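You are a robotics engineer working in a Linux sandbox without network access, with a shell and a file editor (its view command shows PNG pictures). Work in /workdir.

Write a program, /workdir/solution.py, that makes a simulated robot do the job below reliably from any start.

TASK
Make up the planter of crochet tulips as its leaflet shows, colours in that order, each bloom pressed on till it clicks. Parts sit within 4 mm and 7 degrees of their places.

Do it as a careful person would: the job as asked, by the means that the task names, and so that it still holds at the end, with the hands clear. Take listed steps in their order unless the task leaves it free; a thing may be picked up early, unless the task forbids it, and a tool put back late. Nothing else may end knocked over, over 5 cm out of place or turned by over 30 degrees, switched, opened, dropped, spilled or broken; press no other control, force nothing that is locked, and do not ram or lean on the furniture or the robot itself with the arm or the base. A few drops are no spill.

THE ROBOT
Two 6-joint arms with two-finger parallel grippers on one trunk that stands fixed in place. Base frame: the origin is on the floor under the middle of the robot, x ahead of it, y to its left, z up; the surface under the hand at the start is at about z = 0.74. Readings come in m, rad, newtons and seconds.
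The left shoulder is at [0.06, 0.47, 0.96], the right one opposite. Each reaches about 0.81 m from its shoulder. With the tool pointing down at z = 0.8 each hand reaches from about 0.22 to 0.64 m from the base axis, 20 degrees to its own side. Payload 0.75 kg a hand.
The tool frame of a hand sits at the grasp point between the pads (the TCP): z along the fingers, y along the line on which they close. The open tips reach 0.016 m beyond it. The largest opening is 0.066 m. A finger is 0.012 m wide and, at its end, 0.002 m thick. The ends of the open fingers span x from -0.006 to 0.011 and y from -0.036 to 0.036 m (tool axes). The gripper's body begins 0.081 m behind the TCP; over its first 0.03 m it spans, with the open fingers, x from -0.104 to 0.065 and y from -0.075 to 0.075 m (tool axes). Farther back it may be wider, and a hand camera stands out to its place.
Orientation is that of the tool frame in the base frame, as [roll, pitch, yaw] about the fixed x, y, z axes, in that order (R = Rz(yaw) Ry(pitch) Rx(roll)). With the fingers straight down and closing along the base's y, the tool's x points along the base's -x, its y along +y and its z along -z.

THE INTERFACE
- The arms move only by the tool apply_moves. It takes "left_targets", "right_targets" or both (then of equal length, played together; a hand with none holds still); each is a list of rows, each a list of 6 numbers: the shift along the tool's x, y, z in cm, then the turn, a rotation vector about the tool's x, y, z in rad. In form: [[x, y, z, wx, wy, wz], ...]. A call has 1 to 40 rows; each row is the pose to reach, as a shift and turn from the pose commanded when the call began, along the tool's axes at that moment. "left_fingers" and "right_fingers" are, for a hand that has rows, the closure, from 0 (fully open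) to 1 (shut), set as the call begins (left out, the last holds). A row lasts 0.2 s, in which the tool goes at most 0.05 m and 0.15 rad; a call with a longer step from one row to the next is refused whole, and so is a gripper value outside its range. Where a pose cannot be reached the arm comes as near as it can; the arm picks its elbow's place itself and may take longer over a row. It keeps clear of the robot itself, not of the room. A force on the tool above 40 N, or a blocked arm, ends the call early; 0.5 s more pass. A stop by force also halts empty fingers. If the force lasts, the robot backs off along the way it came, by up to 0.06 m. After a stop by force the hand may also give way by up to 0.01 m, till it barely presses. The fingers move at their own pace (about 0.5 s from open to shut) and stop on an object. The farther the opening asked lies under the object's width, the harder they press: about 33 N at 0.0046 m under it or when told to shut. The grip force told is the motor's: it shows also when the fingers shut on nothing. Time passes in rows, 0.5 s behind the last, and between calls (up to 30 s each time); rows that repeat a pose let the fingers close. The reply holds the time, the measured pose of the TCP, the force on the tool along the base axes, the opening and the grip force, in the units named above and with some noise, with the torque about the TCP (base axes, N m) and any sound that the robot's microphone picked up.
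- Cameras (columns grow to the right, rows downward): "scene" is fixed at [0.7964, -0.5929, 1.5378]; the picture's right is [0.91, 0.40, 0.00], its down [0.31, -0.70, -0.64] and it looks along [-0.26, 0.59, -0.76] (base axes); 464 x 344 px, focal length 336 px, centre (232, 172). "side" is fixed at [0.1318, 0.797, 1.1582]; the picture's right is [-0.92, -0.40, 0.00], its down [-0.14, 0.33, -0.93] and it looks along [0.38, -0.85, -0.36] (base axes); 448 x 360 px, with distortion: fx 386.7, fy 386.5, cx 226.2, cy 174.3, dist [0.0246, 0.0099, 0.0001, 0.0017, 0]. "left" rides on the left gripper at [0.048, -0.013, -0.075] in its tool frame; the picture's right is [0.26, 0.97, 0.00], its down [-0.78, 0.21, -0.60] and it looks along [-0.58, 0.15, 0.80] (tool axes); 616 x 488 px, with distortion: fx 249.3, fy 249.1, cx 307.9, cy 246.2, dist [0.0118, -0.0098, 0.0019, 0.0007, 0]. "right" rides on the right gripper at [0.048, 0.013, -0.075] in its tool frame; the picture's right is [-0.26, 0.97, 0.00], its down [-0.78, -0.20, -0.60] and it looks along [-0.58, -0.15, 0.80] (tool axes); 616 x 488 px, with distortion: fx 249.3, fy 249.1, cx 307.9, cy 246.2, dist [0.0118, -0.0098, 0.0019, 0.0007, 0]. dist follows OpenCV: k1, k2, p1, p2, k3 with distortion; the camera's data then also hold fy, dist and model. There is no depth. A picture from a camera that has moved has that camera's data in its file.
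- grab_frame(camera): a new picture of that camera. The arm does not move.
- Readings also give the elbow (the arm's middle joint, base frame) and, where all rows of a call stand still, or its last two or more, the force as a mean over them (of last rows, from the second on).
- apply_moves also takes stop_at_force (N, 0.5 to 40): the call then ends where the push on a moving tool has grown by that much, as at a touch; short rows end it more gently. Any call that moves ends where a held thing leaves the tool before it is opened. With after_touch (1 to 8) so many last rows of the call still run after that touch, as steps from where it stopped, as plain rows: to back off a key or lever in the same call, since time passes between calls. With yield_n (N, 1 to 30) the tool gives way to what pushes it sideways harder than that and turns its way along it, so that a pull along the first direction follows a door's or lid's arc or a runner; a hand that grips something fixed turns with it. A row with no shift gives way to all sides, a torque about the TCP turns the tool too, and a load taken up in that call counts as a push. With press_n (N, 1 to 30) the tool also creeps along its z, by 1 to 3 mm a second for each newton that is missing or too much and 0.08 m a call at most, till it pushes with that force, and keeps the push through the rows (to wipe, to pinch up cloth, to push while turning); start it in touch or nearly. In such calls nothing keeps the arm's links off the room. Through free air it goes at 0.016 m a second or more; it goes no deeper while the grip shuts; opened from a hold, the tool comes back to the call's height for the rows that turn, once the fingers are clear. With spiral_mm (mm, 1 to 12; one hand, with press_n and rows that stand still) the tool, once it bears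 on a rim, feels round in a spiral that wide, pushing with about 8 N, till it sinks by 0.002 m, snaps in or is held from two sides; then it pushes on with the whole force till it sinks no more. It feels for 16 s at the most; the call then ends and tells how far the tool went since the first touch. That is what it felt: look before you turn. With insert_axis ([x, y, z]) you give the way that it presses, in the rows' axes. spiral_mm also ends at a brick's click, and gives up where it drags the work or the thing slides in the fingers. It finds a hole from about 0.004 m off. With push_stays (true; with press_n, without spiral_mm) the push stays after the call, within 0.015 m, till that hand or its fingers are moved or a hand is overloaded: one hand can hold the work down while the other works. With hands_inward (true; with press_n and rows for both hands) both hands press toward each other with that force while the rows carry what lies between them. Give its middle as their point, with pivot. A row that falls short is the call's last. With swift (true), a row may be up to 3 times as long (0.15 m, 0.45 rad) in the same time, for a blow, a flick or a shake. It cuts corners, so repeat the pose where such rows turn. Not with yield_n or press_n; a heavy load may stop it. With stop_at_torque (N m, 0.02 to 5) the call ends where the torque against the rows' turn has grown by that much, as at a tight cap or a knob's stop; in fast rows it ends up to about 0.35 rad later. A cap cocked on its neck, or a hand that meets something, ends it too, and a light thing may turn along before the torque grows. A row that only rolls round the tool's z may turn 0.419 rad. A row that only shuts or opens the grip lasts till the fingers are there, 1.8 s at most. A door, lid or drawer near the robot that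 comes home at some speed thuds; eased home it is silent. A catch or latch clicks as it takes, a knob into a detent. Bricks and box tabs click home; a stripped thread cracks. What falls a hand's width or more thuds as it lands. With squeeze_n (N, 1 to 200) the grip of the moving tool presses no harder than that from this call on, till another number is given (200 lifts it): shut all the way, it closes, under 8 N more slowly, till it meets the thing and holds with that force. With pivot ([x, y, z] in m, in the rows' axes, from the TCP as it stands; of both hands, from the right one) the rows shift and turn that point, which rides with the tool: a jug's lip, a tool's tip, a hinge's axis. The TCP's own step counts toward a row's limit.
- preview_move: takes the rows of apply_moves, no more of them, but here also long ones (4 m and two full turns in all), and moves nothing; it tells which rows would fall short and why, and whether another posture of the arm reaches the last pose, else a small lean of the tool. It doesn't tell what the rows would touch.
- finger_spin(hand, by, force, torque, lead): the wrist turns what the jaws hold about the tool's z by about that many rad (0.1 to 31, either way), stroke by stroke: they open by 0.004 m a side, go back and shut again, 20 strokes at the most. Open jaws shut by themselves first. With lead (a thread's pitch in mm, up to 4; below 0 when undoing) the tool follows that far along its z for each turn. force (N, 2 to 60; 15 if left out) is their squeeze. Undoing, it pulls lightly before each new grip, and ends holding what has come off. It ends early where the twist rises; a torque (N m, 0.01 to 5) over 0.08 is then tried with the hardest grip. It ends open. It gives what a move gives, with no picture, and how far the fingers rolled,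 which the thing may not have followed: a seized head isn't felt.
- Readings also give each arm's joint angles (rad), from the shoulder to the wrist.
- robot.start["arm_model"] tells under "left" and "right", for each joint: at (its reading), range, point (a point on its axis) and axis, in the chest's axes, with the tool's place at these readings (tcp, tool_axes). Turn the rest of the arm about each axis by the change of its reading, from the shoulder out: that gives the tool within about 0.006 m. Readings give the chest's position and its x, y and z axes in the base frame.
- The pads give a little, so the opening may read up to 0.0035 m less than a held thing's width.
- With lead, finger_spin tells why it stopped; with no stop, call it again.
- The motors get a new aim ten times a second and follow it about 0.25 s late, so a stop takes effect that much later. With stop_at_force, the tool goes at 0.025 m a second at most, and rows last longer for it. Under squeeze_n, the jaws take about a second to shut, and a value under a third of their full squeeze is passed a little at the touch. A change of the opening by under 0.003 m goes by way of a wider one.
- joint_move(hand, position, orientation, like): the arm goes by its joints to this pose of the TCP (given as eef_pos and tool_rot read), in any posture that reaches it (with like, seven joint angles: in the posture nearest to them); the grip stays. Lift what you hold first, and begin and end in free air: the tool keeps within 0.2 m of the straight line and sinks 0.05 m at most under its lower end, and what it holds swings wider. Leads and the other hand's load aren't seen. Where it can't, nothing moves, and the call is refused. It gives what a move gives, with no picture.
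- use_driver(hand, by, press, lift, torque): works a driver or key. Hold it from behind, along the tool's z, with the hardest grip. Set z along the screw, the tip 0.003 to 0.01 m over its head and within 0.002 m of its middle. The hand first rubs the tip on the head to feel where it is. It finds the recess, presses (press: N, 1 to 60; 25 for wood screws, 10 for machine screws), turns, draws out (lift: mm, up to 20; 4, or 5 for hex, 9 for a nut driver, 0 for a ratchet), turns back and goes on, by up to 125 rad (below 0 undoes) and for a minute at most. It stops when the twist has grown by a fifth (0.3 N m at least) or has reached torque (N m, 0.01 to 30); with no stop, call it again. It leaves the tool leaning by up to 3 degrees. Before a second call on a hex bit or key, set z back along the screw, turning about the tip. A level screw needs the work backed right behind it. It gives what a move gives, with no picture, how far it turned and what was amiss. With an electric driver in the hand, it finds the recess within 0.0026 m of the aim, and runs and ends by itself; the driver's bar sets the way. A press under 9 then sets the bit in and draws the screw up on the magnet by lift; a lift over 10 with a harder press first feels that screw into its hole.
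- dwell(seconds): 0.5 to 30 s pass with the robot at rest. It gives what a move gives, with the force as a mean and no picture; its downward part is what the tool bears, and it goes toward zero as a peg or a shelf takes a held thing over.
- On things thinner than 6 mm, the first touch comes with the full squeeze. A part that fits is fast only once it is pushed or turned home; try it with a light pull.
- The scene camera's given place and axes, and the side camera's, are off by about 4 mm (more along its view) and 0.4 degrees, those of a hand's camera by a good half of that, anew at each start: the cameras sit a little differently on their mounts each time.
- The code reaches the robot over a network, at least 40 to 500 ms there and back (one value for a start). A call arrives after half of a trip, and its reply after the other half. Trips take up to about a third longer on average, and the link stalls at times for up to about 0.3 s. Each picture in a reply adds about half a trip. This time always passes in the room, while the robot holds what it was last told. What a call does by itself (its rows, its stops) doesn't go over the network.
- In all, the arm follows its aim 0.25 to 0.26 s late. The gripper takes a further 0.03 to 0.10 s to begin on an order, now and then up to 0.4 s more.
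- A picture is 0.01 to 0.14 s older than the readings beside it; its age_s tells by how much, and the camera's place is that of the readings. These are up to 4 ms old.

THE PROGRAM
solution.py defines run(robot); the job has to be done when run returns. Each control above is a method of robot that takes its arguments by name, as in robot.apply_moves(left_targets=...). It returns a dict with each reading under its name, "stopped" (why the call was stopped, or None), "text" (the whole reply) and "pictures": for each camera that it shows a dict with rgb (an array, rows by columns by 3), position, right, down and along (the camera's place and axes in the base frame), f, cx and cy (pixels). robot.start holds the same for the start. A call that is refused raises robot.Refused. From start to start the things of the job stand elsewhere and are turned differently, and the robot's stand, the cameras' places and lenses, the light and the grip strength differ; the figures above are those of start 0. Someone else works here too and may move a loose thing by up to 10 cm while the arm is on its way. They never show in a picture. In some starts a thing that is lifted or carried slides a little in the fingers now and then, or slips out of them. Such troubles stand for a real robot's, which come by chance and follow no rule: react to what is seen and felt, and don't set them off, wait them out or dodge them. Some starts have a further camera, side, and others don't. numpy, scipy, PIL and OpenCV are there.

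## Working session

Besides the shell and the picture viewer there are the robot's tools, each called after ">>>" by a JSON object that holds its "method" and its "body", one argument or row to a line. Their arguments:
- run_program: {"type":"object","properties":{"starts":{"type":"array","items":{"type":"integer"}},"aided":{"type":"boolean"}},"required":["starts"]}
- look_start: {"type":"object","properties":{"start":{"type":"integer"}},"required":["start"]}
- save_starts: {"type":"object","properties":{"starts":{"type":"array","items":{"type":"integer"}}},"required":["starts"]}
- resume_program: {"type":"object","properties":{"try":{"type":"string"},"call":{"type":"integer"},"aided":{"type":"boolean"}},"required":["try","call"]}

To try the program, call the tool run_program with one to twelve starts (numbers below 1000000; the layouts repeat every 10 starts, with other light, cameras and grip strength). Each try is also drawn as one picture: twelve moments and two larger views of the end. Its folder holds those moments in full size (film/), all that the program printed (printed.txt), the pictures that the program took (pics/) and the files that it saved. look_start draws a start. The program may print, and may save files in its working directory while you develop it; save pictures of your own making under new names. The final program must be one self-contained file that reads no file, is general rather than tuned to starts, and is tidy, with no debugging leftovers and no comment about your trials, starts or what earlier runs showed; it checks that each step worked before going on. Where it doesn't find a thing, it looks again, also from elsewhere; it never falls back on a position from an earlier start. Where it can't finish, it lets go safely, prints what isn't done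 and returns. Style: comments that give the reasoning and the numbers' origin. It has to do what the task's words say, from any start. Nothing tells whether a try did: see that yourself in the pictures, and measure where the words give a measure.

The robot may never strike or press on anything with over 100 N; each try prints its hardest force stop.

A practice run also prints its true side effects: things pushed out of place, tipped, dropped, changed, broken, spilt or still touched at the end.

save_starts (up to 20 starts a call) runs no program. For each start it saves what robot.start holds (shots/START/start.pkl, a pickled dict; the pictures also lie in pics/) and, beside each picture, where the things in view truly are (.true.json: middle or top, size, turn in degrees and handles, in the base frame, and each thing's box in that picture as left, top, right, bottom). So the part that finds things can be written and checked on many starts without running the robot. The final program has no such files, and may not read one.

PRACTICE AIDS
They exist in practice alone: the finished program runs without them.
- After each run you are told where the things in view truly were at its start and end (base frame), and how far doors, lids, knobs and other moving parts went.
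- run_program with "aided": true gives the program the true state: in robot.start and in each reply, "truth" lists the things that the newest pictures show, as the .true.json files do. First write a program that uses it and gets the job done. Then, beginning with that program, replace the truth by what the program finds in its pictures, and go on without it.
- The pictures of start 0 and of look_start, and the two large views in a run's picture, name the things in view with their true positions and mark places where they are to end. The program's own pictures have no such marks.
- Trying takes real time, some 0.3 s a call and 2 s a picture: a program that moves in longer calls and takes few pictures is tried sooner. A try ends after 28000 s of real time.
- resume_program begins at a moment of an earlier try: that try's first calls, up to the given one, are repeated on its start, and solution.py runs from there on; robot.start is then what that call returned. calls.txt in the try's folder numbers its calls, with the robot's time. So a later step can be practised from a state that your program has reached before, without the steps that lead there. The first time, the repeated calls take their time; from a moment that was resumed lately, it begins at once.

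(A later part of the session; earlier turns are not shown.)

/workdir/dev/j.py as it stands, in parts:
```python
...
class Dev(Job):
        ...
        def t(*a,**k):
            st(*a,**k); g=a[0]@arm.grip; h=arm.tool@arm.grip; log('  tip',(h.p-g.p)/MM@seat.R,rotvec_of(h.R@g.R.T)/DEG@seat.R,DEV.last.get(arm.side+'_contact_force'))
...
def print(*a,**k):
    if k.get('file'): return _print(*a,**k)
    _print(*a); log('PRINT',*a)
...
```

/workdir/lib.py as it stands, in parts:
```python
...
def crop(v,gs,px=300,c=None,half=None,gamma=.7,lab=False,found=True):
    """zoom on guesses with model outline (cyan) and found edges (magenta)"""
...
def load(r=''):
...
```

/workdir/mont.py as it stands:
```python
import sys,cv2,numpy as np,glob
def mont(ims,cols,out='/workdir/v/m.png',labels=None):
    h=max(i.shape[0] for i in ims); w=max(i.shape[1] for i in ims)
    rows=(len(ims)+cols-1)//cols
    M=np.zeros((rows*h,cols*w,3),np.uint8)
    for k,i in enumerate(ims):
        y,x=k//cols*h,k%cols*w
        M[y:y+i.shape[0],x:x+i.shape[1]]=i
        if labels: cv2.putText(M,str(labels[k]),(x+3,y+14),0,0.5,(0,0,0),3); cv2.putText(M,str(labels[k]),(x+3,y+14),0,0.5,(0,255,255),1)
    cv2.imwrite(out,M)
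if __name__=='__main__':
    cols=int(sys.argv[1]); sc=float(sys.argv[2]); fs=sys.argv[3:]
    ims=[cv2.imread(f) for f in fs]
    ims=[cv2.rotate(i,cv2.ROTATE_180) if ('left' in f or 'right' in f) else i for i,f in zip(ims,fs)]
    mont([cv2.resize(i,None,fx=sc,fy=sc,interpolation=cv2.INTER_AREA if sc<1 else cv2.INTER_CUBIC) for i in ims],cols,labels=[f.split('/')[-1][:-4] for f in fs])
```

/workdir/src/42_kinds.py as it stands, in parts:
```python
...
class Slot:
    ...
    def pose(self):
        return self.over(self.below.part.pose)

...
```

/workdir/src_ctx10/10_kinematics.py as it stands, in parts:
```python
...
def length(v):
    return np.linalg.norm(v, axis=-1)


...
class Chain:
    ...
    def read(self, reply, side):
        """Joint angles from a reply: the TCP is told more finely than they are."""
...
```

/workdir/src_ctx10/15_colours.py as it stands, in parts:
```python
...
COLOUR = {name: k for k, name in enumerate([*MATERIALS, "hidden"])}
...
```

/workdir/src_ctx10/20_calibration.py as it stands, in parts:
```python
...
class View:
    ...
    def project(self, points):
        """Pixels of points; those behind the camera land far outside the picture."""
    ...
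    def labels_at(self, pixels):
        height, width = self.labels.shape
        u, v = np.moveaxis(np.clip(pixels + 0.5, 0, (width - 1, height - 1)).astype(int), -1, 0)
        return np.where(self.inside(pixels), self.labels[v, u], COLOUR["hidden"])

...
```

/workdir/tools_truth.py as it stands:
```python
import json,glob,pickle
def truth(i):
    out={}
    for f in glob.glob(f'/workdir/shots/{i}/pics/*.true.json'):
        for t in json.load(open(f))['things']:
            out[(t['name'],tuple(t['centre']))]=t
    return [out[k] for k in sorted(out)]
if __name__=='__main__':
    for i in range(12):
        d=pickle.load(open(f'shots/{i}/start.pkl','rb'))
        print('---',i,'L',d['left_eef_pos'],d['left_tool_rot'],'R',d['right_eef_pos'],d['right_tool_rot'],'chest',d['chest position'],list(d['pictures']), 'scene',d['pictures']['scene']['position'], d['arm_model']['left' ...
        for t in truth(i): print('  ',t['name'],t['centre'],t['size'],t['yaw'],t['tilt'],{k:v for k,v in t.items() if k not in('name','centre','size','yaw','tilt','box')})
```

```bash
cd /workdir && ls -d runs/050* && cat lib.py | head -60 && cat lg.sh sv.py pv.py | cut -c1-220; for s in 115 119 121; do echo == $s; d=$(ls -d runs/050*start$s); grep -E "MOVE|PRINT|find" $d/log.txt | cut -c1-170 | head -24; done
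```

```text
runs/050_start110
runs/050_start111
runs/050_start112
runs/050_start113
runs/050_start114
runs/050_start115
runs/050_start116
runs/050_start117
runs/050_start118
runs/050_start119
runs/050_start120
runs/050_start121
import sys,glob,pickle,time,types,os; sys.path.insert(0,'/workdir')
for _f in sorted(glob.glob('/workdir/src/*.py')): exec(compile(open(_f).read(),_f,'exec'))
from mont import mont
from tools_truth import truth
np.set_printoptions(precision=2,suppress=True,linewidth=170)
def toview(d,link):
    v=View.__new__(View); v.__dict__.update({k:x for k,x in d.items() if k not in('hands','cache','tool')}); v.pose=Pose(*d['pose']); v.arm=link.arms[d['side']]; o=v.arm.other
    v.other=(o,o.chain.solve(Pose(np.array([0.30,np.sign(o.chain.shoulder[1])*0.5,1.05]),leaning(0,0.1))),.066)
    if 'hands' in d:
        p,R,op=d['hands'][o.side]; v.other=(o,o.chain.solve(Pose(p,R)),op); v.tools={s:Pose(*h[:2]) for s,h in d['hands'].items()}
    return v
def bgr(v,rot=True): return np.ascontiguousarray(v.rgb[::-1,::-1,::-1] if rot else v.rgb[...,::-1])
def survey(n):
    d=pickle.load(open(f'/workdir/data/cal{n}.pkl','rb'))
    link=Link(types.SimpleNamespace(start=d['start']))
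    for s,a in link.arms.items(): a.chain.errors=d['errors'][s]
    V=[toview(x,link) for x in d['views']]
    for a in link.arms.values(): a.learn_camera([v for v in V if v.arm is a])
    return link,V,d['points']
PAL={'other':(128,128,0),'white':(255,255,255),'dark':(60,60,60),'shade':(40,60,120),'table':(120,160,220),'purple':(140,0,220),'pink':(255,130,200),'soil':(110,60,10),'clay':(255,110,40),'wood':(240,210,140),'red':(255,0,0),'yellow':(255,240,0),'green':(0,190,0),'hidden':(0,0,0)}
def labim(L): return np.array([PAL[k][::-1] for k in COLOUR],np.uint8)[L]
def crop(v,gs,px=300,c=None,half=None,gamma=.7,lab=False,found=True):
    """zoom on guesses with model outline (cyan) and found edges (magenta)"""
    if c is None: c=gs[0].pose.place(gs[0].shape.corners).mean(0)
    if half is None: half=length(gs[0].pose.place(gs[0].shape.corners)-c).max()*1.2
    uv=v.project(c); h=half/v.pixel_size(c); k=px/(2*h)
    M=np.array([[-k,0,px/2+k*uv[0]],[0,-k,px/2+k*uv[1]]])
    im=cv2.warpAffine(labim(v.labels) if lab else (255*(v.rgb[...,::-1]/255.)**gamma).astype(np.uint8),M,(px,px),flags=cv2.INTER_NEAREST if lab else cv2.INTER_CUBIC)
    def dots(P,col):
        for x,y in v.project(P)@M[:,:2].T+M[:,2]:
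            if 0<=x<px and 0<=y<px: cv2.circle(im,(int(x*4),int(y*4)),4,col,-1,cv2.LINE_AA,2)
    for g in gs:
        P=g.shape.outline(g.pose.local(v.pose.p))[0]
        if len(P): dots(g.pose.place(P),(255,255,0))
        if found:
            e=trace(g,v,2*MM,True); ok=np.isfinite(e.offset)
            if ok.any(): dots(e.points[ok]+e.outward[ok]*e.offset[ok,None],(255,0,255))
    return im
ALLK={k.name:k for k in [PLANTER_KIND,PAD_KIND,RACK_KIND,STEM_KIND,LEAVES_KIND,TOADSTOOL_KIND,*BLOOM_KINDS.values()]}
def world(n):
    d=pickle.load(open(f'/workdir/data/cal{n}.pkl','rb')); w=pickle.load(open(f'/workdir/data/world{n}.pkl','rb'))
    link=Link(types.SimpleNamespace(start=d['start']))
    for s,a in link.arms.items(): a.chain.errors=d['errors'][s]; a.chain.anchor=Pose(*w['anchor']); a.q=a.parked
    C=Clutter(); C.seen_through=w['seen'][-len(C.cells):]
    return link,[Part(ALLK[k],Pose(p,R)) for k,p,R in w['parts']],C
SHAPES=dict(PLANTER=PLANTER,PAD=PAD,EYELETS=EYELETS,RACK=RACK,STEM=STEM,LEAVES=LEAVES,TOADSTOOL=TOADSTOOL,**BLOOMS)
def rundir(r):
    return sorted(glob.glob(f'/workdir/runs/{r}*' if r else '/workdir/runs/*'))[-1]
View.rgb=cached_property(lambda v:cv2.imread(v.file)[...,::-1].copy()); View.rgb.__set_name__(View,'rgb')
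def load(r=''):
    d=pickle.load(open(rundir(r)+'/views.pkl','rb')); link=Link(types.SimpleNamespace(start=d['start'])); V=[]
    F=sorted((f for f in glob.glob(rundir(r)+'/pics/*.png') if '/000_' not in f),key=lambda f:int(f.split('/')[-1].split('_')[0]))[-len(d['views']):]
    for a,s in zip(link.arms.values(),d['state']['arms']):
        a.chain.errors=s['errors']; a.chain.anchor=Pose(*s['anchor']); a.grey=s['grey']; a.finger_pixels=s['finger_pixels']
    for x in d['views']:
        v=View.__new__(View); v.__dict__.update(x); v.pose=Pose(*x['pose']); v.arm=link.arms[x['side']]; v.other=(v.arm.other,*x['oq']); v.file=F[len(V)]; V.append(v)
        if x['call']<67 and len(V)<=30 and 'ck66.pkl' in os.listdir(rundir(r)): v.pose=v.arm.chain.camera(v.q)
    return link,V,d['state']
def guesses(rec,before=False):
    G=[]
#!/bin/bash
# lg.sh RUN [pattern]  compact log
for d in /workdir/runs/$1*; do echo "== $(basename $d)"; grep -E "${2:-MOVE|PRINT|CHECK |!|settle|entry|pushed|Error}" $d/log.txt | sed -E 's/ +/ /g; s/\[ /[/g; s/truth \[[^]]*\] //' | cut -c1-${W:-150}; done
#!/usr/bin/env python3
# sv.py RUN cols px idx...   (idx: N = whole picture, Nf = crop on last fit, Nl = labels, N.k f = k-th fit)
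exec(open('/workdir/lib.py').read())
link,V,st=load(sys.argv[1].strip('-')); cols,px=int(sys.argv[2]),int(sys.argv[3]); ims=[]; labs=[]; toks=[]
for a in sys.argv[4:]:
    suf=a.lstrip('0123456789:.-'); core=a[:len(a)-len(suf)]
    toks+=[(str(i),suf) for i in range(len(V))[slice(*[int(x) if x else None for x in core.split(':')])]] if ':' in core else [(core,suf)]
for core,suf in toks:
    i,k=(core.split('.')+['-1'])[:2]; v=V[int(i)]
    if suf and v.fits and 'w' not in suf:
        G=guesses(v.fits[int(k)],'b' in suf); half=None
        if 'z' in suf: im=crop(v,G,px,c=G[0].pose.p,half=.035,lab='l' in suf)
        else: im=crop(v,G,px,lab='l' in suf)
    else:
        im=labim(v.labels)[::-1,::-1] if 'l' in suf else (255*(bgr(v)/255.)**.75).astype(np.uint8)
        im=cv2.resize(np.ascontiguousarray(im),(px,px*488//616),interpolation=cv2.INTER_AREA)
    ims.append(im); labs.append(f'{int(i)%len(V)}{v.arm.side[0]} c{v.call}')
mont(ims,cols,labels=labs)
#!/usr/bin/env python3
# pv.py RUN cols idx...  whole picture with all guesses of the view's last fit (N.k = k-th fit; suffix l labels, b before)
exec(open('/workdir/lib.py').read())
link,V,st=load(sys.argv[1]); cols=int(sys.argv[2]); ims=[]; labs=[]; S=float(os.environ.get('S',1))
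for a in sys.argv[3:]:
    suf=a.lstrip('0123456789.-'); core=a[:len(a)-len(suf)]; i,k=(core.split('.')+['-1'])[:2]; v=V[int(i)]
    im=labim(v.labels) if 'l' in suf else (255*(v.rgb[...,::-1]/255.)**.7).astype(np.uint8)
    im=cv2.resize(np.ascontiguousarray(im),None,fx=S,fy=S,interpolation=cv2.INTER_NEAREST if 'l' in suf else cv2.INTER_CUBIC)
    def dots(P,col):
        for x,y in (v.project(P)+.5)*S-.5:
            if abs(x)<5000 and abs(y)<5000: cv2.circle(im,(int(x*4),int(y*4)),5,col,-1,cv2.LINE_AA,2)
    for g in guesses(v.fits[int(k)],'b' in suf) if v.fits else []:
        e=trace(g,v,2*MM,True); ok=np.isfinite(e.offset)
        if len(e.points): dots(e.points,(255,255,0))
        if ok.any(): dots(e.points[ok]+e.outward[ok]*e.offset[ok,None],(255,0,255))
    ims.append(np.ascontiguousarray(im[::-1,::-1])); labs.append(f'{i}{v.arm.side[0]} c{v.call}')
mont(ims,cols,labels=labs)
== 115
[66 141s]   find planter 30 [(np.float64(0.9), [594.0, -23.0, 740.0], np.float64(1.0))]
[66 141s]   find pad 30 [(np.float64(0.88), [342.0, -2.0, 738.0], np.float64(1.0))]
[66 141s]   find rack 30 [(np.float64(0.87), [543.0, 176.0, 739.0], np.float64(1.0))]
[66 141s]   find red bloom 30 [(np.float64(0.99), [305.0, -261.0, 738.0], np.float64(1.0))]
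[66 141s]   find yellow bloom 30 [(np.float64(0.96), [333.0, -117.0, 738.0], np.float64(1.0))]
[66 141s]   find purple bloom 30 [(np.float64(0.99), [446.0, -404.0, 737.0], np.float64(1.0))]
[66 141s]   find white bloom 30 [(np.float64(0.76), [515.0, -254.0, 739.0], np.float64(1.0))]
[66 141s]   find pink bloom 30 [(np.float64(0.96), [383.0, -228.0, 737.0], np.float64(1.0))]
[66 141s]   find toadstool 30 [(np.float64(0.62), [441.0, 110.0, 738.0], np.float64(1.0))]
[66 141s]   find leaf pair 30 [(np.float64(0.81), [679.0, 346.0, 738.0], np.float64(1.0)), (np.float64(0.8), [737.0, 219.0, 739.0], np.float64(1.0)), (np.float64(0.72), [
[66 141s]   find stem 30 [(np.float64(0.65), [648.0, 176.0, 744.0], np.float64(1.0)), (np.float64(0.64), [606.0, 176.0, 744.0], np.float64(1.0)), (np.float64(0.64), [564.
[66 141s] PRINT The leaflet shows, from the left: red, yellow, purple, white, pink
[66 141s] MOVE pad right 3.8 from [34.2 -0.2] rest [ 64.2 -37.3] h-12 t25 at [ 0.  0. 42.]
[84 208s] MOVE drag right [52. -2. 74.]
[101 246s] MOVE pad right 1.5 from [ 64.4 -37.3] slot 0 [52.8 -2.7] h72 t45 at [ 0.  0. 49.]
[115 282s] MOVE DROP pad 0.71 [ 56.6 -18.1  90.9] yaw 43
[117 284s] PRINT Trouble: the pad slipped out of the fingers.
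[181 420s]   find pad 30 []
[243 554s]   find pad 30 []
[293 672s]   find pad 24 []
[293 672s] MOVE NOT found pad [ 56.7 -18.1  91.2] up [-0.2  0.   1. ] truth [0.56, -0.175, 0.793] d[ -12.1    2.6 -144.1] yaw48.0 tilt33 z[0.74, 0.846]
[293 672s] PRINT Giving up: these can't be found: pad
== 119
[66 118s]   find planter 30 [(np.float64(0.91), [565.0, 79.0, 738.0], np.float64(1.0))]
[66 118s]   find pad 30 [(np.float64(0.8), [454.0, 104.0, 737.0], np.float64(1.0))]
[66 118s]   find rack 30 [(np.float64(0.85), [546.0, 311.0, 738.0], np.float64(1.0))]
[66 118s]   find red bloom 30 [(np.float64(0.99), [631.0, -300.0, 736.0], np.float64(1.0))]
[66 118s]   find yellow bloom 30 [(np.float64(0.98), [391.0, -167.0, 737.0], np.float64(1.0))]
[66 118s]   find purple bloom 30 [(np.float64(0.98), [648.0, -23.0, 736.0], np.float64(1.0))]
[66 118s]   find white bloom 30 [(np.float64(0.73), [451.0, -164.0, 738.0], np.float64(1.0))]
[66 118s]   find pink bloom 30 [(np.float64(0.93), [357.0, 22.0, 738.0], np.float64(1.0))]
[66 118s]   find toadstool 30 [(np.float64(0.67), [673.0, 168.0, 737.0], np.float64(1.0))]
[66 118s]   find leaf pair 30 [(np.float64(0.94), [488.0, 398.0, 738.0], np.float64(1.0)), (np.float64(0.93), [403.0, 498.0, 739.0], np.float64(1.0)), (np.float64(0.74), 
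[66 118s]   find stem 30 [(np.float64(0.66), [484.0, 308.0, 743.0], np.float64(1.0)), (np.float64(0.66), [609.0, 313.0, 744.0], np.float64(1.0)), (np.float64(0.65), [568.
[66 118s] PRINT The leaflet shows, from the left: red, yellow, purple, white, pink
[66 118s] MOVE pink bloom right 3.0 from [35.7  2.2] rest [ 27.2 -22.6] h109 t35 at [ 0.  0. 24.]
[83 182s] MOVE pad left 3.3 from [45.4 10.4] rest [29.1 47.9] h100 t25 at [ 0.  0. 42.]
[100 222s] MOVE drag left [32.  6. 74.]
[116 263s] MOVE pad left 1.2 from [29.1 47.8] slot 0 [32.9  6.4] h-91 t25 at [ 0.   0.  50.5]
[127 297s] MOVE DROP pad 0.91 [32.4 10.  86.7] yaw -77
[129 299s] PRINT Trouble: the pad slipped out of the fingers.
[193 414s]   find pad 30 []
[255 526s]   find pad 30 []
[305 626s]   find pad 24 []
[305 626s] MOVE NOT found pad [32.3  9.9 86.7] up [-0.1 -0.1  1. ] truth [0.324, 0.1, 0.812] d[ -2.9   2.9 -81.2] yaw-76.0 tilt0 z[0.786, 0.838]
[305 626s] PRINT Giving up: these can't be found: pad
== 121
[66 122s]   find planter 30 [(np.float64(0.89), [603.0, 68.0, 738.0], np.float64(1.0))]
[66 122s]   find pad 30 [(np.float64(0.87), [487.0, 100.0, 736.0], np.float64(1.0))]
[66 122s]   find rack 30 [(np.float64(0.86), [572.0, 311.0, 738.0], np.float64(1.0))]
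[66 122s]   find red bloom 30 [(np.float64(0.99), [646.0, -239.0, 737.0], np.float64(1.0))]
[66 122s]   find yellow bloom 30 [(np.float64(0.97), [408.0, -46.0, 738.0], np.float64(1.0))]
[66 122s]   find purple bloom 30 [(np.float64(0.96), [447.0, -113.0, 737.0], np.float64(1.0))]
[66 122s]   find white bloom 30 [(np.float64(0.64), [543.0, -237.0, 739.0], np.float64(1.0))]
[66 122s]   find pink bloom 30 [(np.float64(0.94), [524.0, -178.0, 737.0], np.float64(1.0))]
[66 122s]   find toadstool 30 [(np.float64(0.61), [387.0, 80.0, 738.0], np.float64(1.0))]
[66 122s]   find leaf pair 30 [(np.float64(0.93), [390.0, 312.0, 738.0], np.float64(1.0)), (np.float64(0.88), [614.0, 450.0, 737.0], np.float64(1.0)), (np.float64(0.77), 
[66 122s]   find stem 30 [(np.float64(0.64), [678.0, 311.0, 742.0], np.float64(1.0)), (np.float64(0.61), [594.0, 311.0, 743.0], np.float64(1.0)), (np.float64(0.56), [552.
[66 122s] PRINT The leaflet shows, from the left: red, yellow, purple, white, pink
[66 122s] MOVE pad left 3.0 from [48.7 10. ] rest [28.9  4.5] h-101 t25 at [ 0.  0. 42.]
[83 183s] MOVE drag left [52.  6. 74.]
[96 212s] MOVE pad left 1.2 from [29.   4.2] slot 0 [52.9  6.7] h-79 t45 at [ 0.  0. 49.]
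[108 237s] MOVE DROP pad 0.66 [43.2  3.9 83.8] yaw -88
[110 240s] PRINT Trouble: the pad slipped out of the fingers.
[174 359s]   find pad 30 [(np.float64(0.79), [459.0, 41.0, 739.0], np.float64(1.0))]
[174 359s] MOVE found pad [45.9  4.1 73.9] up [ 0. -0.  1.] truth [0.457, 0.038, 0.766] d[-1.9 -3.2  1. ] yaw-77.0 tilt0 z[0.74, 0.792]
[174 359s] MOVE toadstool right 5.0 from [38.7  8. ] rest [33.6 12.3] h92 t45 at [ 0.   0.  45.5]
[177 374s] PRINT Trouble: the toadstool is not where it was.
[241 494s]   find toadstool 30 []
[303 626s]   find toadstool 30 []
[353 746s]   find toadstool 24 []
```

```bash
cd /workdir && ls runs/050_start121 runs/050_start121/film | head -40; cat mont.py; python3 - <<'E'
import cv2,glob
from mont import mont
ims=[]
for s in (115,119,121):
    f=sorted(glob.glob(f'runs/050_start{s}/film/*'))[-1]; print(f)
    im=cv2.imread(f); ims.append(im)
mont(ims,2)
E
```

```text
runs/050_start121:
calls.txt
ck174.pkl
ck66.pkl
ck83.pkl
ck96.pkl
film
film.png
log.txt
pics
printed.txt
solution.py
views.pkl

runs/050_start121/film:
00_0s.png
01_31s.png
02_58s.png
03_87s.png
04_114s.png
05_178s.png
06_237s.png
07_302s.png
08_381s.png
09_472s.png
10_608s.png
11_746s.png
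import sys,cv2,numpy as np,glob
def mont(ims,cols,out='/workdir/v/m.png',labels=None):
    h=max(i.shape[0] for i in ims); w=max(i.shape[1] for i in ims)
    rows=(len(ims)+cols-1)//cols
    M=np.zeros((rows*h,cols*w,3),np.uint8)
    for k,i in enumerate(ims):
        y,x=k//cols*h,k%cols*w
        M[y:y+i.shape[0],x:x+i.shape[1]]=i
        if labels: cv2.putText(M,str(labels[k]),(x+3,y+14),0,0.5,(0,0,0),3); cv2.putText(M,str(labels[k]),(x+3,y+14),0,0.5,(0,255,255),1)
    cv2.imwrite(out,M)
if __name__=='__main__':
    cols=int(sys.argv[1]); sc=float(sys.argv[2]); fs=sys.argv[3:]
    ims=[cv2.imread(f) for f in fs]
    ims=[cv2.rotate(i,cv2.ROTATE_180) if ('left' in f or 'right' in f) else i for i,f in zip(ims,fs)]
    mont([cv2.resize(i,None,fx=sc,fy=sc,interpolation=cv2.INTER_AREA if sc<1 else cv2.INTER_CUBIC) for i in ims],cols,labels=[f.split('/')[-1][:-4] for f in fs])
runs/050_start115/film/11_672s.png
runs/050_start119/film/11_626s.png
runs/050_start121/film/11_746s.png
```

View /workdir/v/m.png

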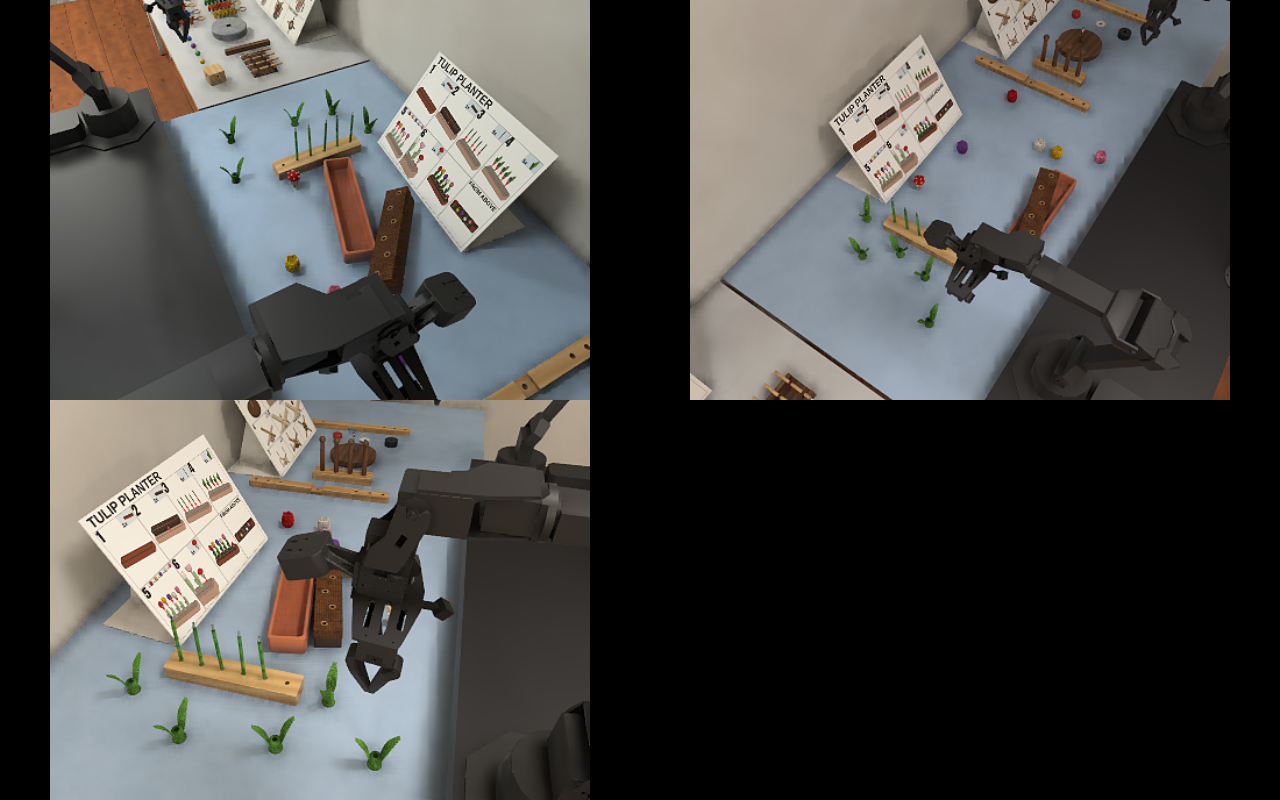

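```bash
cd /workdir && export OMP_NUM_THREADS=1 OPENBLAS_NUM_THREADS=1 && cat dev/ck.py && cat > dev/at.py <<'E'
# at.py RUN x y z half firstview lastview : crops of a world point in the nearest views
exec(open('/workdir/lib.py').read())
link,V,st=load(sys.argv[1]); c=np.array(list(map(float,sys.argv[2:5]))); half=float(sys.argv[5]); a,b=int(sys.argv[6]),int(sys.argv[7]); n=int(sys.argv[8]) if len(sys.argv)>8 else 8
def inside(v):
    u=v.project(c); return 30<u[0]<586 and 30<u[1]<458 and v.labels_at(u[None])[0]!=COLOUR['hidden']
I=sorted([i for i in range(len(V))[a:b] if inside(V[i])],key=lambda i:length(V[i].pose.p-c))[:n]
mont([crop(V[i],[],300,c=c,half=half,lab=l) for l in ((0,1) if os.environ.get('L') else (0,)) for i in I],4,labels=[str(i) for i in I]*2)
print(len(V),I)
E
python3 dev/at.py 050_start121 .309 .077 .769 .06 62 92; python3 - <<'E'
import pickle
d=pickle.load(open('/workdir/runs/050_start121/views.pkl','rb'))
for i in (29,40,55,60,70,75,80,100,140):
    v=d['views'][i]
    print(i,v['call'],[ (t) for t in v.get('truth',[]) if 'toad' in str(t.get('name',''))][:1])
E
```

```text
# offline Job from a checkpoint: b=ckjob('043_start5',352)
exec(open('/workdir/lib.py').read())
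def ckjob(run,call):
    d=pickle.load(open(rundir(run)+f'/ck{call}.pkl','rb')); b=Job(types.SimpleNamespace(start=d['start'])); s=d['state']
    for a,x in zip(b.arms,s['arms']):
        for k in('trim','aim','aim_known','grey','finger_pixels'): setattr(a,k,x[k])
        a.chain.errors=x['errors']; a.chain.anchor=Pose(*x['anchor']); a.grip=x['grip'] and Pose(*x['grip']); a.held=None if x['held'] is None else b.parts[x['held']]
        a.q=2*a.aim-a.aims(a.aim)
    for p,(pose,f,l) in zip(b.parts,s['parts']): p.pose=pose and Pose(*pose); p.fitted=f; p.lost=l
    b.clutter.seen_through=s['seen'].astype(int)[-len(b.clutter.cells):]; e=s['extra']
    b.lay_out(e['colours']); b.path=e['path'] and Pose(*e['path']); b.decided=e['decided']
    for x,(k,done) in zip(b.slots,e['slots']): x.part=None if k is None else b.parts[k]; x.done=done; x.clicked=x.kind.clicks and k is not None
    for a,h in zip(b.arms,e['holds']): a.hold=h and Hold(Pose(*h[0]),h[1],fits=h[2])
    return b
154 [82, 81, 66, 83, 65, 72, 68, 67]
29 65 [{'name': 'crochet toadstool', 'centre': [0.385, 0.078, 0.769], 'size': [0.034, 0.034, 0.059], 'yaw': 136.0, 'tilt': 0, 'foot_top_z': [0.74, 0.799]}]
40 116 [{'name': 'crochet toadstool', 'centre': [0.319, 0.077, 0.769], 'size': [0.034, 0.034, 0.059], 'yaw': 48.0, 'tilt': 153, 'foot_top_z': [0.731, 0.806]}]
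55 147 [{'name': 'crochet toadstool', 'centre': [0.318, 0.077, 0.769], 'size': [0.034, 0.034, 0.059], 'yaw': 47.0, 'tilt': 153, 'foot_top_z': [0.731, 0.806]}]
60 157 [{'name': 'crochet toadstool', 'centre': [0.318, 0.077, 0.769], 'size': [0.034, 0.034, 0.059], 'yaw': 47.0, 'tilt': 153, 'foot_top_z': [0.731, 0.806]}]
70 180 [{'name': 'crochet toadstool', 'centre': [0.317, 0.077, 0.769], 'size': [0.034, 0.034, 0.059], 'yaw': 47.0, 'tilt': 153, 'foot_top_z': [0.731, 0.806]}]
75 190 [{'name': 'crochet toadstool', 'centre': [0.316, 0.077, 0.769], 'size': [0.034, 0.034, 0.059], 'yaw': 47.0, 'tilt': 153, 'foot_top_z': [0.731, 0.806]}]
80 200 [{'name': 'crochet toadstool', 'centre': [0.316, 0.077, 0.769], 'size': [0.034, 0.034, 0.059], 'yaw': 47.0, 'tilt': 153, 'foot_top_z': [0.731, 0.806]}]
100 243 [{'name': 'crochet toadstool', 'centre': [0.314, 0.077, 0.769], 'size': [0.034, 0.034, 0.059], 'yaw': 47.0, 'tilt': 153, 'foot_top_z': [0.731, 0.806]}]
140 325 [{'name': 'crochet toadstool', 'centre': [0.311, 0.077, 0.769], 'size': [0.034, 0.034, 0.059], 'yaw': 46.0, 'tilt': 153, 'foot_top_z': [0.731, 0.806]}]
```

View /workdir/v/m.png

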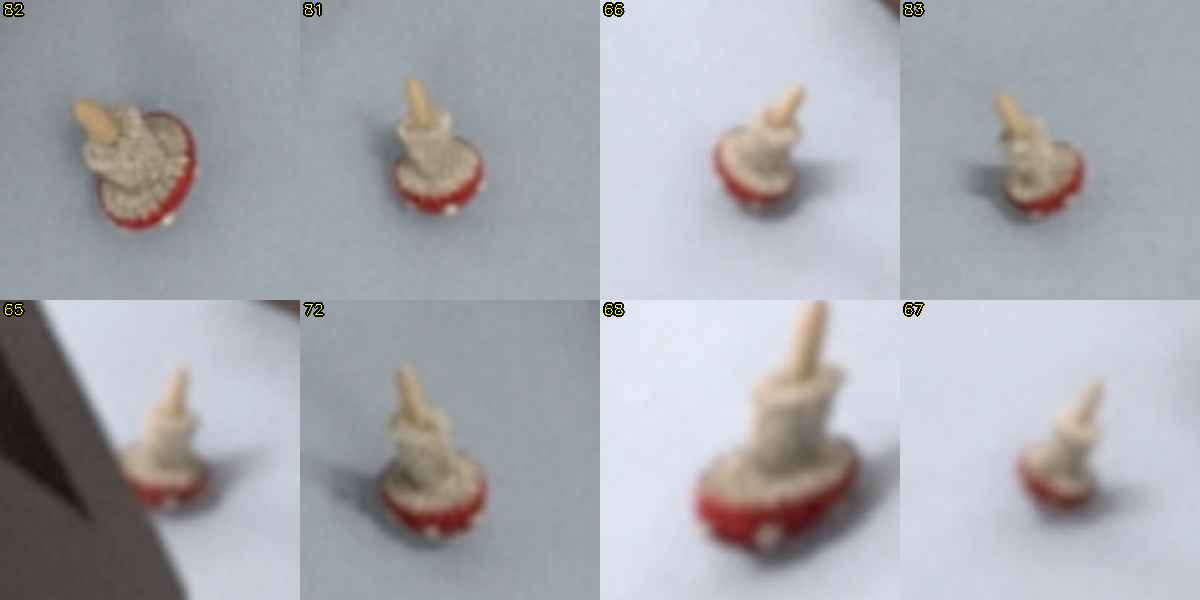

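```bash
cd /workdir && cat src/17_shapes.py src/15_colours.py
```

```text
# ----------------------------------------------------------------------------
# Shapes of the parts and of the hand. Their sizes are in mm, taken from close-ups.
# ----------------------------------------------------------------------------

class Solid:
    """A body made of convex pieces, each given as (its materials, its corners in mm)."""

    def __init__(self, pieces, spacing=2.5 * MM):
        self.spacing = spacing
        self.hulls = [ConvexHull(np.array(corners, float) * MM) for _, corners in pieces]
        self.corners = np.vstack([hull.points[hull.vertices] for hull in self.hulls])
        self.middle = (self.corners.min(0) + self.corners.max(0)) / 2
        self.radius = length(self.corners - self.middle).max()
        self.accepts = np.array([[name in names.split() for name in COLOUR] for names, _ in pieces])
        faces = [np.unique(hull.equations.round(6), axis=0) for hull in self.hulls]
        self.first = np.r_[0, np.cumsum([len(face) for face in faces])[:-1]]
        self.normals, self.offsets = np.vstack(faces)[:, :3], np.vstack(faces)[:, 3]
        self.flat = np.array([np.ptp(hull.points[:, 2]) < 0.5 * MM for hull in self.hulls])

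    def gaps(self, points):
        """Distance of points from each piece: below 0 inside, a little short off corners."""
        return np.maximum.reduceat(points @ self.normals.T + self.offsets, self.first, axis=-1)

    def gap(self, points):
        return self.gaps(points).min(-1)

    def entries(self, eye, rays, swell=0.0):
        """How far along each ray from eye each piece is met (inf if it is missed)."""
        closing = -(rays @ self.normals.T)
        way = (eye @ self.normals.T + self.offsets - swell) / np.where(np.abs(closing) < 1e-9, 1e-9, closing)
        enter = np.maximum.reduceat(np.where(closing > -1e-9, way, -np.inf), self.first, axis=-1)
        leave = np.minimum.reduceat(np.where(closing > -1e-9, np.inf, way), self.first, axis=-1)
        return np.where((enter < leave) & (leave > 0), enter, np.inf)

    @cached_property
    def creases(self):
        """Points along all edges: place, edge (one share of it), both faces' normals, piece."""
        found = []
        for piece, hull in enumerate(self.hulls):
            for i, neighbours in enumerate(hull.neighbors):
                for j in neighbours[neighbours > i]:
                    normals = hull.equations[[i, j], :3]
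                    if length(normals[0] - normals[1]) > 1e-4:
                        a, b = hull.points[np.intersect1d(hull.simplices[i], hull.simplices[j])]
                        count = int(np.ceil(length(b - a) / self.spacing))
                        found += [(a + (b - a) * (k + 0.5) / count, (b - a) / count, normals, piece)
                                  for k in range(count)]
        return [np.array(column) for column in zip(*found)]

    def outline(self, eye):
        """The silhouette seen from eye: points, outward directions, lengths and pieces."""
        points, edges, normals, piece = self.creases
        facing = apply(normals, eye - points) > 0
        rim = (facing[:, 0] != facing[:, 1]) & self.accepts.any(1)[piece]
        points, edges, normals, piece = points[rim], edges[rim], normals[rim], piece[rim]
        across = np.cross(edges, unit(points - eye))
        outward = unit(across) * np.sign((across * normals.sum(1)).sum(1))[:, None]
        rays = points + 0.7 * MM * outward - eye
        met = self.entries(eye, unit(rays))[:, ~self.flat].min(1, initial=np.inf)
        # A flat piece is a mark on the others: only what lies before it spoils its rim.
        free = np.where(self.flat[piece], met > length(rays) - 3 * MM, np.isinf(met))
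        return points[free], outward[free], length(across[free]), piece[free]

    @cached_property
    def skin(self):
        """Points all over the surface, about 4 mm apart."""
        random = np.random.default_rng(0)
        points = [self.corners]
        for hull in self.hulls:
            for triangle in hull.points[hull.simplices]:
                longest = length(triangle - np.roll(triangle, 1, axis=0)).max()
                area = length(np.cross(*(triangle[1:] - triangle[0]))) / 2
                points.append(random.dirichlet([1] * 3, int(area / MM ** 2 / 2 + longest / MM)) @ triangle)
        points = np.vstack(points)
        points = points[self.gap(points) > -0.3 * MM]
        return points[np.unique(np.floor(points / (4 * MM)), axis=0, return_index=True)[1]]


def lathe(*profile, at=(0, 0), sides=20):
    """Corners of a turned piece, from (radius, height) pairs."""
    angles = 2 * np.pi * np.arange(sides) / sides
    grown = 1 + (np.pi / sides) ** 2 / 6  # the polygon is as wide as the circle on average
    return [(at[0] + grown * r * np.cos(a), at[1] + grown * r * np.sin(a), z) for r, z in profile for a in angles]


def block(x, y, z):
    return list(itertools.product(x, y, z))


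def slab(long, wide, z, bevel=0.0):
    """A block about the z axis, with its upright edges bevelled."""
    a, b = long / 2, wide / 2
    return block((-a, a), (bevel - b, b - bevel), z) + block((bevel - a, a - bevel), (-b, b), z)


def blades():
    """A leaf pair's two blades; each station is (outward, height, width)."""
    stations = [(9.4, 21.3, 12.5), (13.5, 37.3, 18.4), (21.6, 57.3, 16), (33.3, 72.3, 6)]
    return [[(x * w / 2, side * (y + thick), z) for y, z, w in pair for x in (-1, 1) for thick in (-1, 1)]
            for side in (-1, 1) for pair in zip(stations, stations[1:])]


HOLES = np.array([(125 - 50 * k, 8 * (-1) ** (k + 1), 52.5) for k in range(6)]) * MM
# The holes differ in depth, as the tulips on the leaflet do in height: so much higher than the middle ones a stem stands.
STEM_RISES = np.array([-10, 12, 0, 0, 12]) * MM

PLANTER = Solid([("clay", slab(299, 67, (0,), 6) + slab(308.4, 76.5, (3.6, 44), 6) + slab(303.5, 71.5, (46,), 6))], 7 * MM)
EYELET_RINGS = [("wood", lathe((7.6, 52.3), (7.6, 52.5), at=hole / MM, sides=16)) for hole in HOLES]
EYELETS = Solid(EYELET_RINGS)  # all that shows well of the pad once it is in the planter
PAD = Solid([("soil dark", slab(286, 54, (0, 28))), ("soil dark", slab(289, 57.8, (28, 52)))] + EYELET_RINGS, 7 * MM)
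RACK = Solid([("wood other soil dark white", slab(260, 50, (0, 30), 2))], 7 * MM)
STEM = Solid([("wood", lathe((1.75, 0), (3.25, 7), (3.25, 22), sides=12)),
              ("green", lathe((3.3, 22), (3.3, 121.5), sides=12)),
              ("", lathe((1.8, 121.5), (1.8, 135), sides=8))])
LEAVES = Solid([("green", corners)
                for corners in [lathe((10.5, 0), (12, 1.3), (12, 5.8)), lathe((9.2, 5.8), (9.2, 26.3))] + blades()])
TOADSTOOL = Solid([("wood", lathe((1.75, 0), (3.25, 7), (3.25, 20), sides=12)),
                   ("white dark", lathe((9.3, 20.5), (9.5, 24), (8.1, 41.5))),
                   ("red", lathe((15.8, 41.5), (17, 43), (16.4, 50), (11.6, 56), (2.5, 59)))])
BLOOMS = {colour: Solid([(colour + " green", lathe((9.5, 0.7), (13.9, 5), (14.8, 7))),
                         (colour + " dark" * (colour == "white"),  # white yarn looks dark in the hand's shadow
                          lathe((14.8, 7), (16, 10), (16.9, 16), (17.2, 22), (16.5, 29), (15.4, 35), (14, 40)))])
          for colour in ("red", "yellow", "purple", "white", "pink")}

# The hand in the tool frame. FINGER is the one on the +y side with the jaws shut.
FINGER = Solid([("", block((-1, 10), (0, 2), (16, 8)) + block((-26, 27), (3, 29), (-45, -81)))])
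HAND_BODY = Solid([("", block((42, 66), (-35, 35), (-100, -69))),  # the camera
                   ("", block((-38, 42), (-75, 75), (-100, -75))),  # the fingers' rail
                   ("", block((-104, -38), (-30, 30), (-135, -85))),  # the bracket on top
                   ("", block((-38, 38), (-40, 40), (-235, -100)))])  # motor and wrist


# The robot's trunk is a beam along the table's near side. This is its upper front edge,
# measured in pictures, and moved out by what the robot's own guard keeps free.
TRUNK_X, TRUNK_Z = 0.17 + 12 * MM, 0.833 + 12 * MM
TRUNK_SKIN = np.array([(TRUNK_X - max(way, 0), y, TRUNK_Z + min(way, 0))
                       for way in np.arange(-10, 11) * 0.01 for y in np.arange(-0.6, 0.6, 0.01)])


def hand_entry(tool, opening, eye, rays, swell=0.0, body=True):
    """How far along each ray from eye a hand is met (inf if it is missed)."""
    eye, rays = tool.local(eye), rays @ tool.R
    met = [FINGER.entries(eye * mirror - [0, opening / 2, 0], rays * mirror, swell)
           for mirror in np.array([[1, 1, 1], [1, -1, 1]])]
    return np.concatenate(met + [HAND_BODY.entries(eye, rays, swell)] * body, axis=-1).min(-1)


# ----------------------------------------------------------------------------
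# Colours
# ----------------------------------------------------------------------------

# Each material's range of hue (degrees), saturation and brightness, in a picture
# that is balanced so that the dark grey fingers read FINGER_GREY. The last that
# fits wins.
FINGER_GREY = 0.17
MATERIALS = {
    "other": ((-180, 180), (0, 1), (0, 9)),
    "white": ((-180, 180), (0, 0.2), (0.36, 9)),
    "dark": ((-180, 180), (0, 1), (0, 0.36)),
    "shade": ((-180, -120), (0.17, 0.6), (0.1, 0.3)),  # on the table
    "table": ((-180, -120), (0.1, 0.45), (0.3, 9)),
    "purple": ((-115, -60), (0.33, 1), (0.1, 9)),
    "pink": ((-55, -10), (0.24, 0.7), (0.25, 9)),
    "soil": ((10, 29), (0.33, 1), (0.07, 0.62)),
    "clay": ((4, 20), (0.3, 1), (0.25, 9)),
    "wood": ((29, 52), (0.22, 0.7), (0.16, 9)),
    "red": ((-12, 7), (0.56, 1), (0.15, 9)),
    "yellow": ((38, 66), (0.62, 1), (0.2, 9)),
    "green": ((68, 160), (0.28, 1), (0.09, 9)),
}
COLOUR = {name: k for k, name in enumerate([*MATERIALS, "hidden"])}


def label_colours(rgb, grey, hands):
    """The index of each pixel's material.

    grey is how this camera shows its fingers; hands masks where a hand may be.
    """
    balanced = cv2.GaussianBlur(rgb.astype(np.float32), (0, 0), 0.6) * np.float32(FINGER_GREY / grey)
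    hsv = cv2.cvtColor(balanced, cv2.COLOR_RGB2HSV)
    hsv[..., 0] = wrap(hsv[..., 0], 360)
    labels = np.zeros(rgb.shape[:2], np.uint8)
    for k, ranges in enumerate(MATERIALS.values()):
        low, high = np.array(ranges, float).T
        labels[cv2.inRange(hsv, low, high) > 0] = k
    # Where red is burnt out, white paper takes on the table's hue.
    burnt = cv2.dilate(cv2.blur(rgb[..., 0], (3, 3)), np.ones((7, 7))) > 244
    labels[burnt & (labels == COLOUR["table"])] = COLOUR["white"]
    labels[hands & (hsv[..., 2] < 0.55) & (labels <= COLOUR["table"])] = COLOUR["hidden"]
    return labels
```

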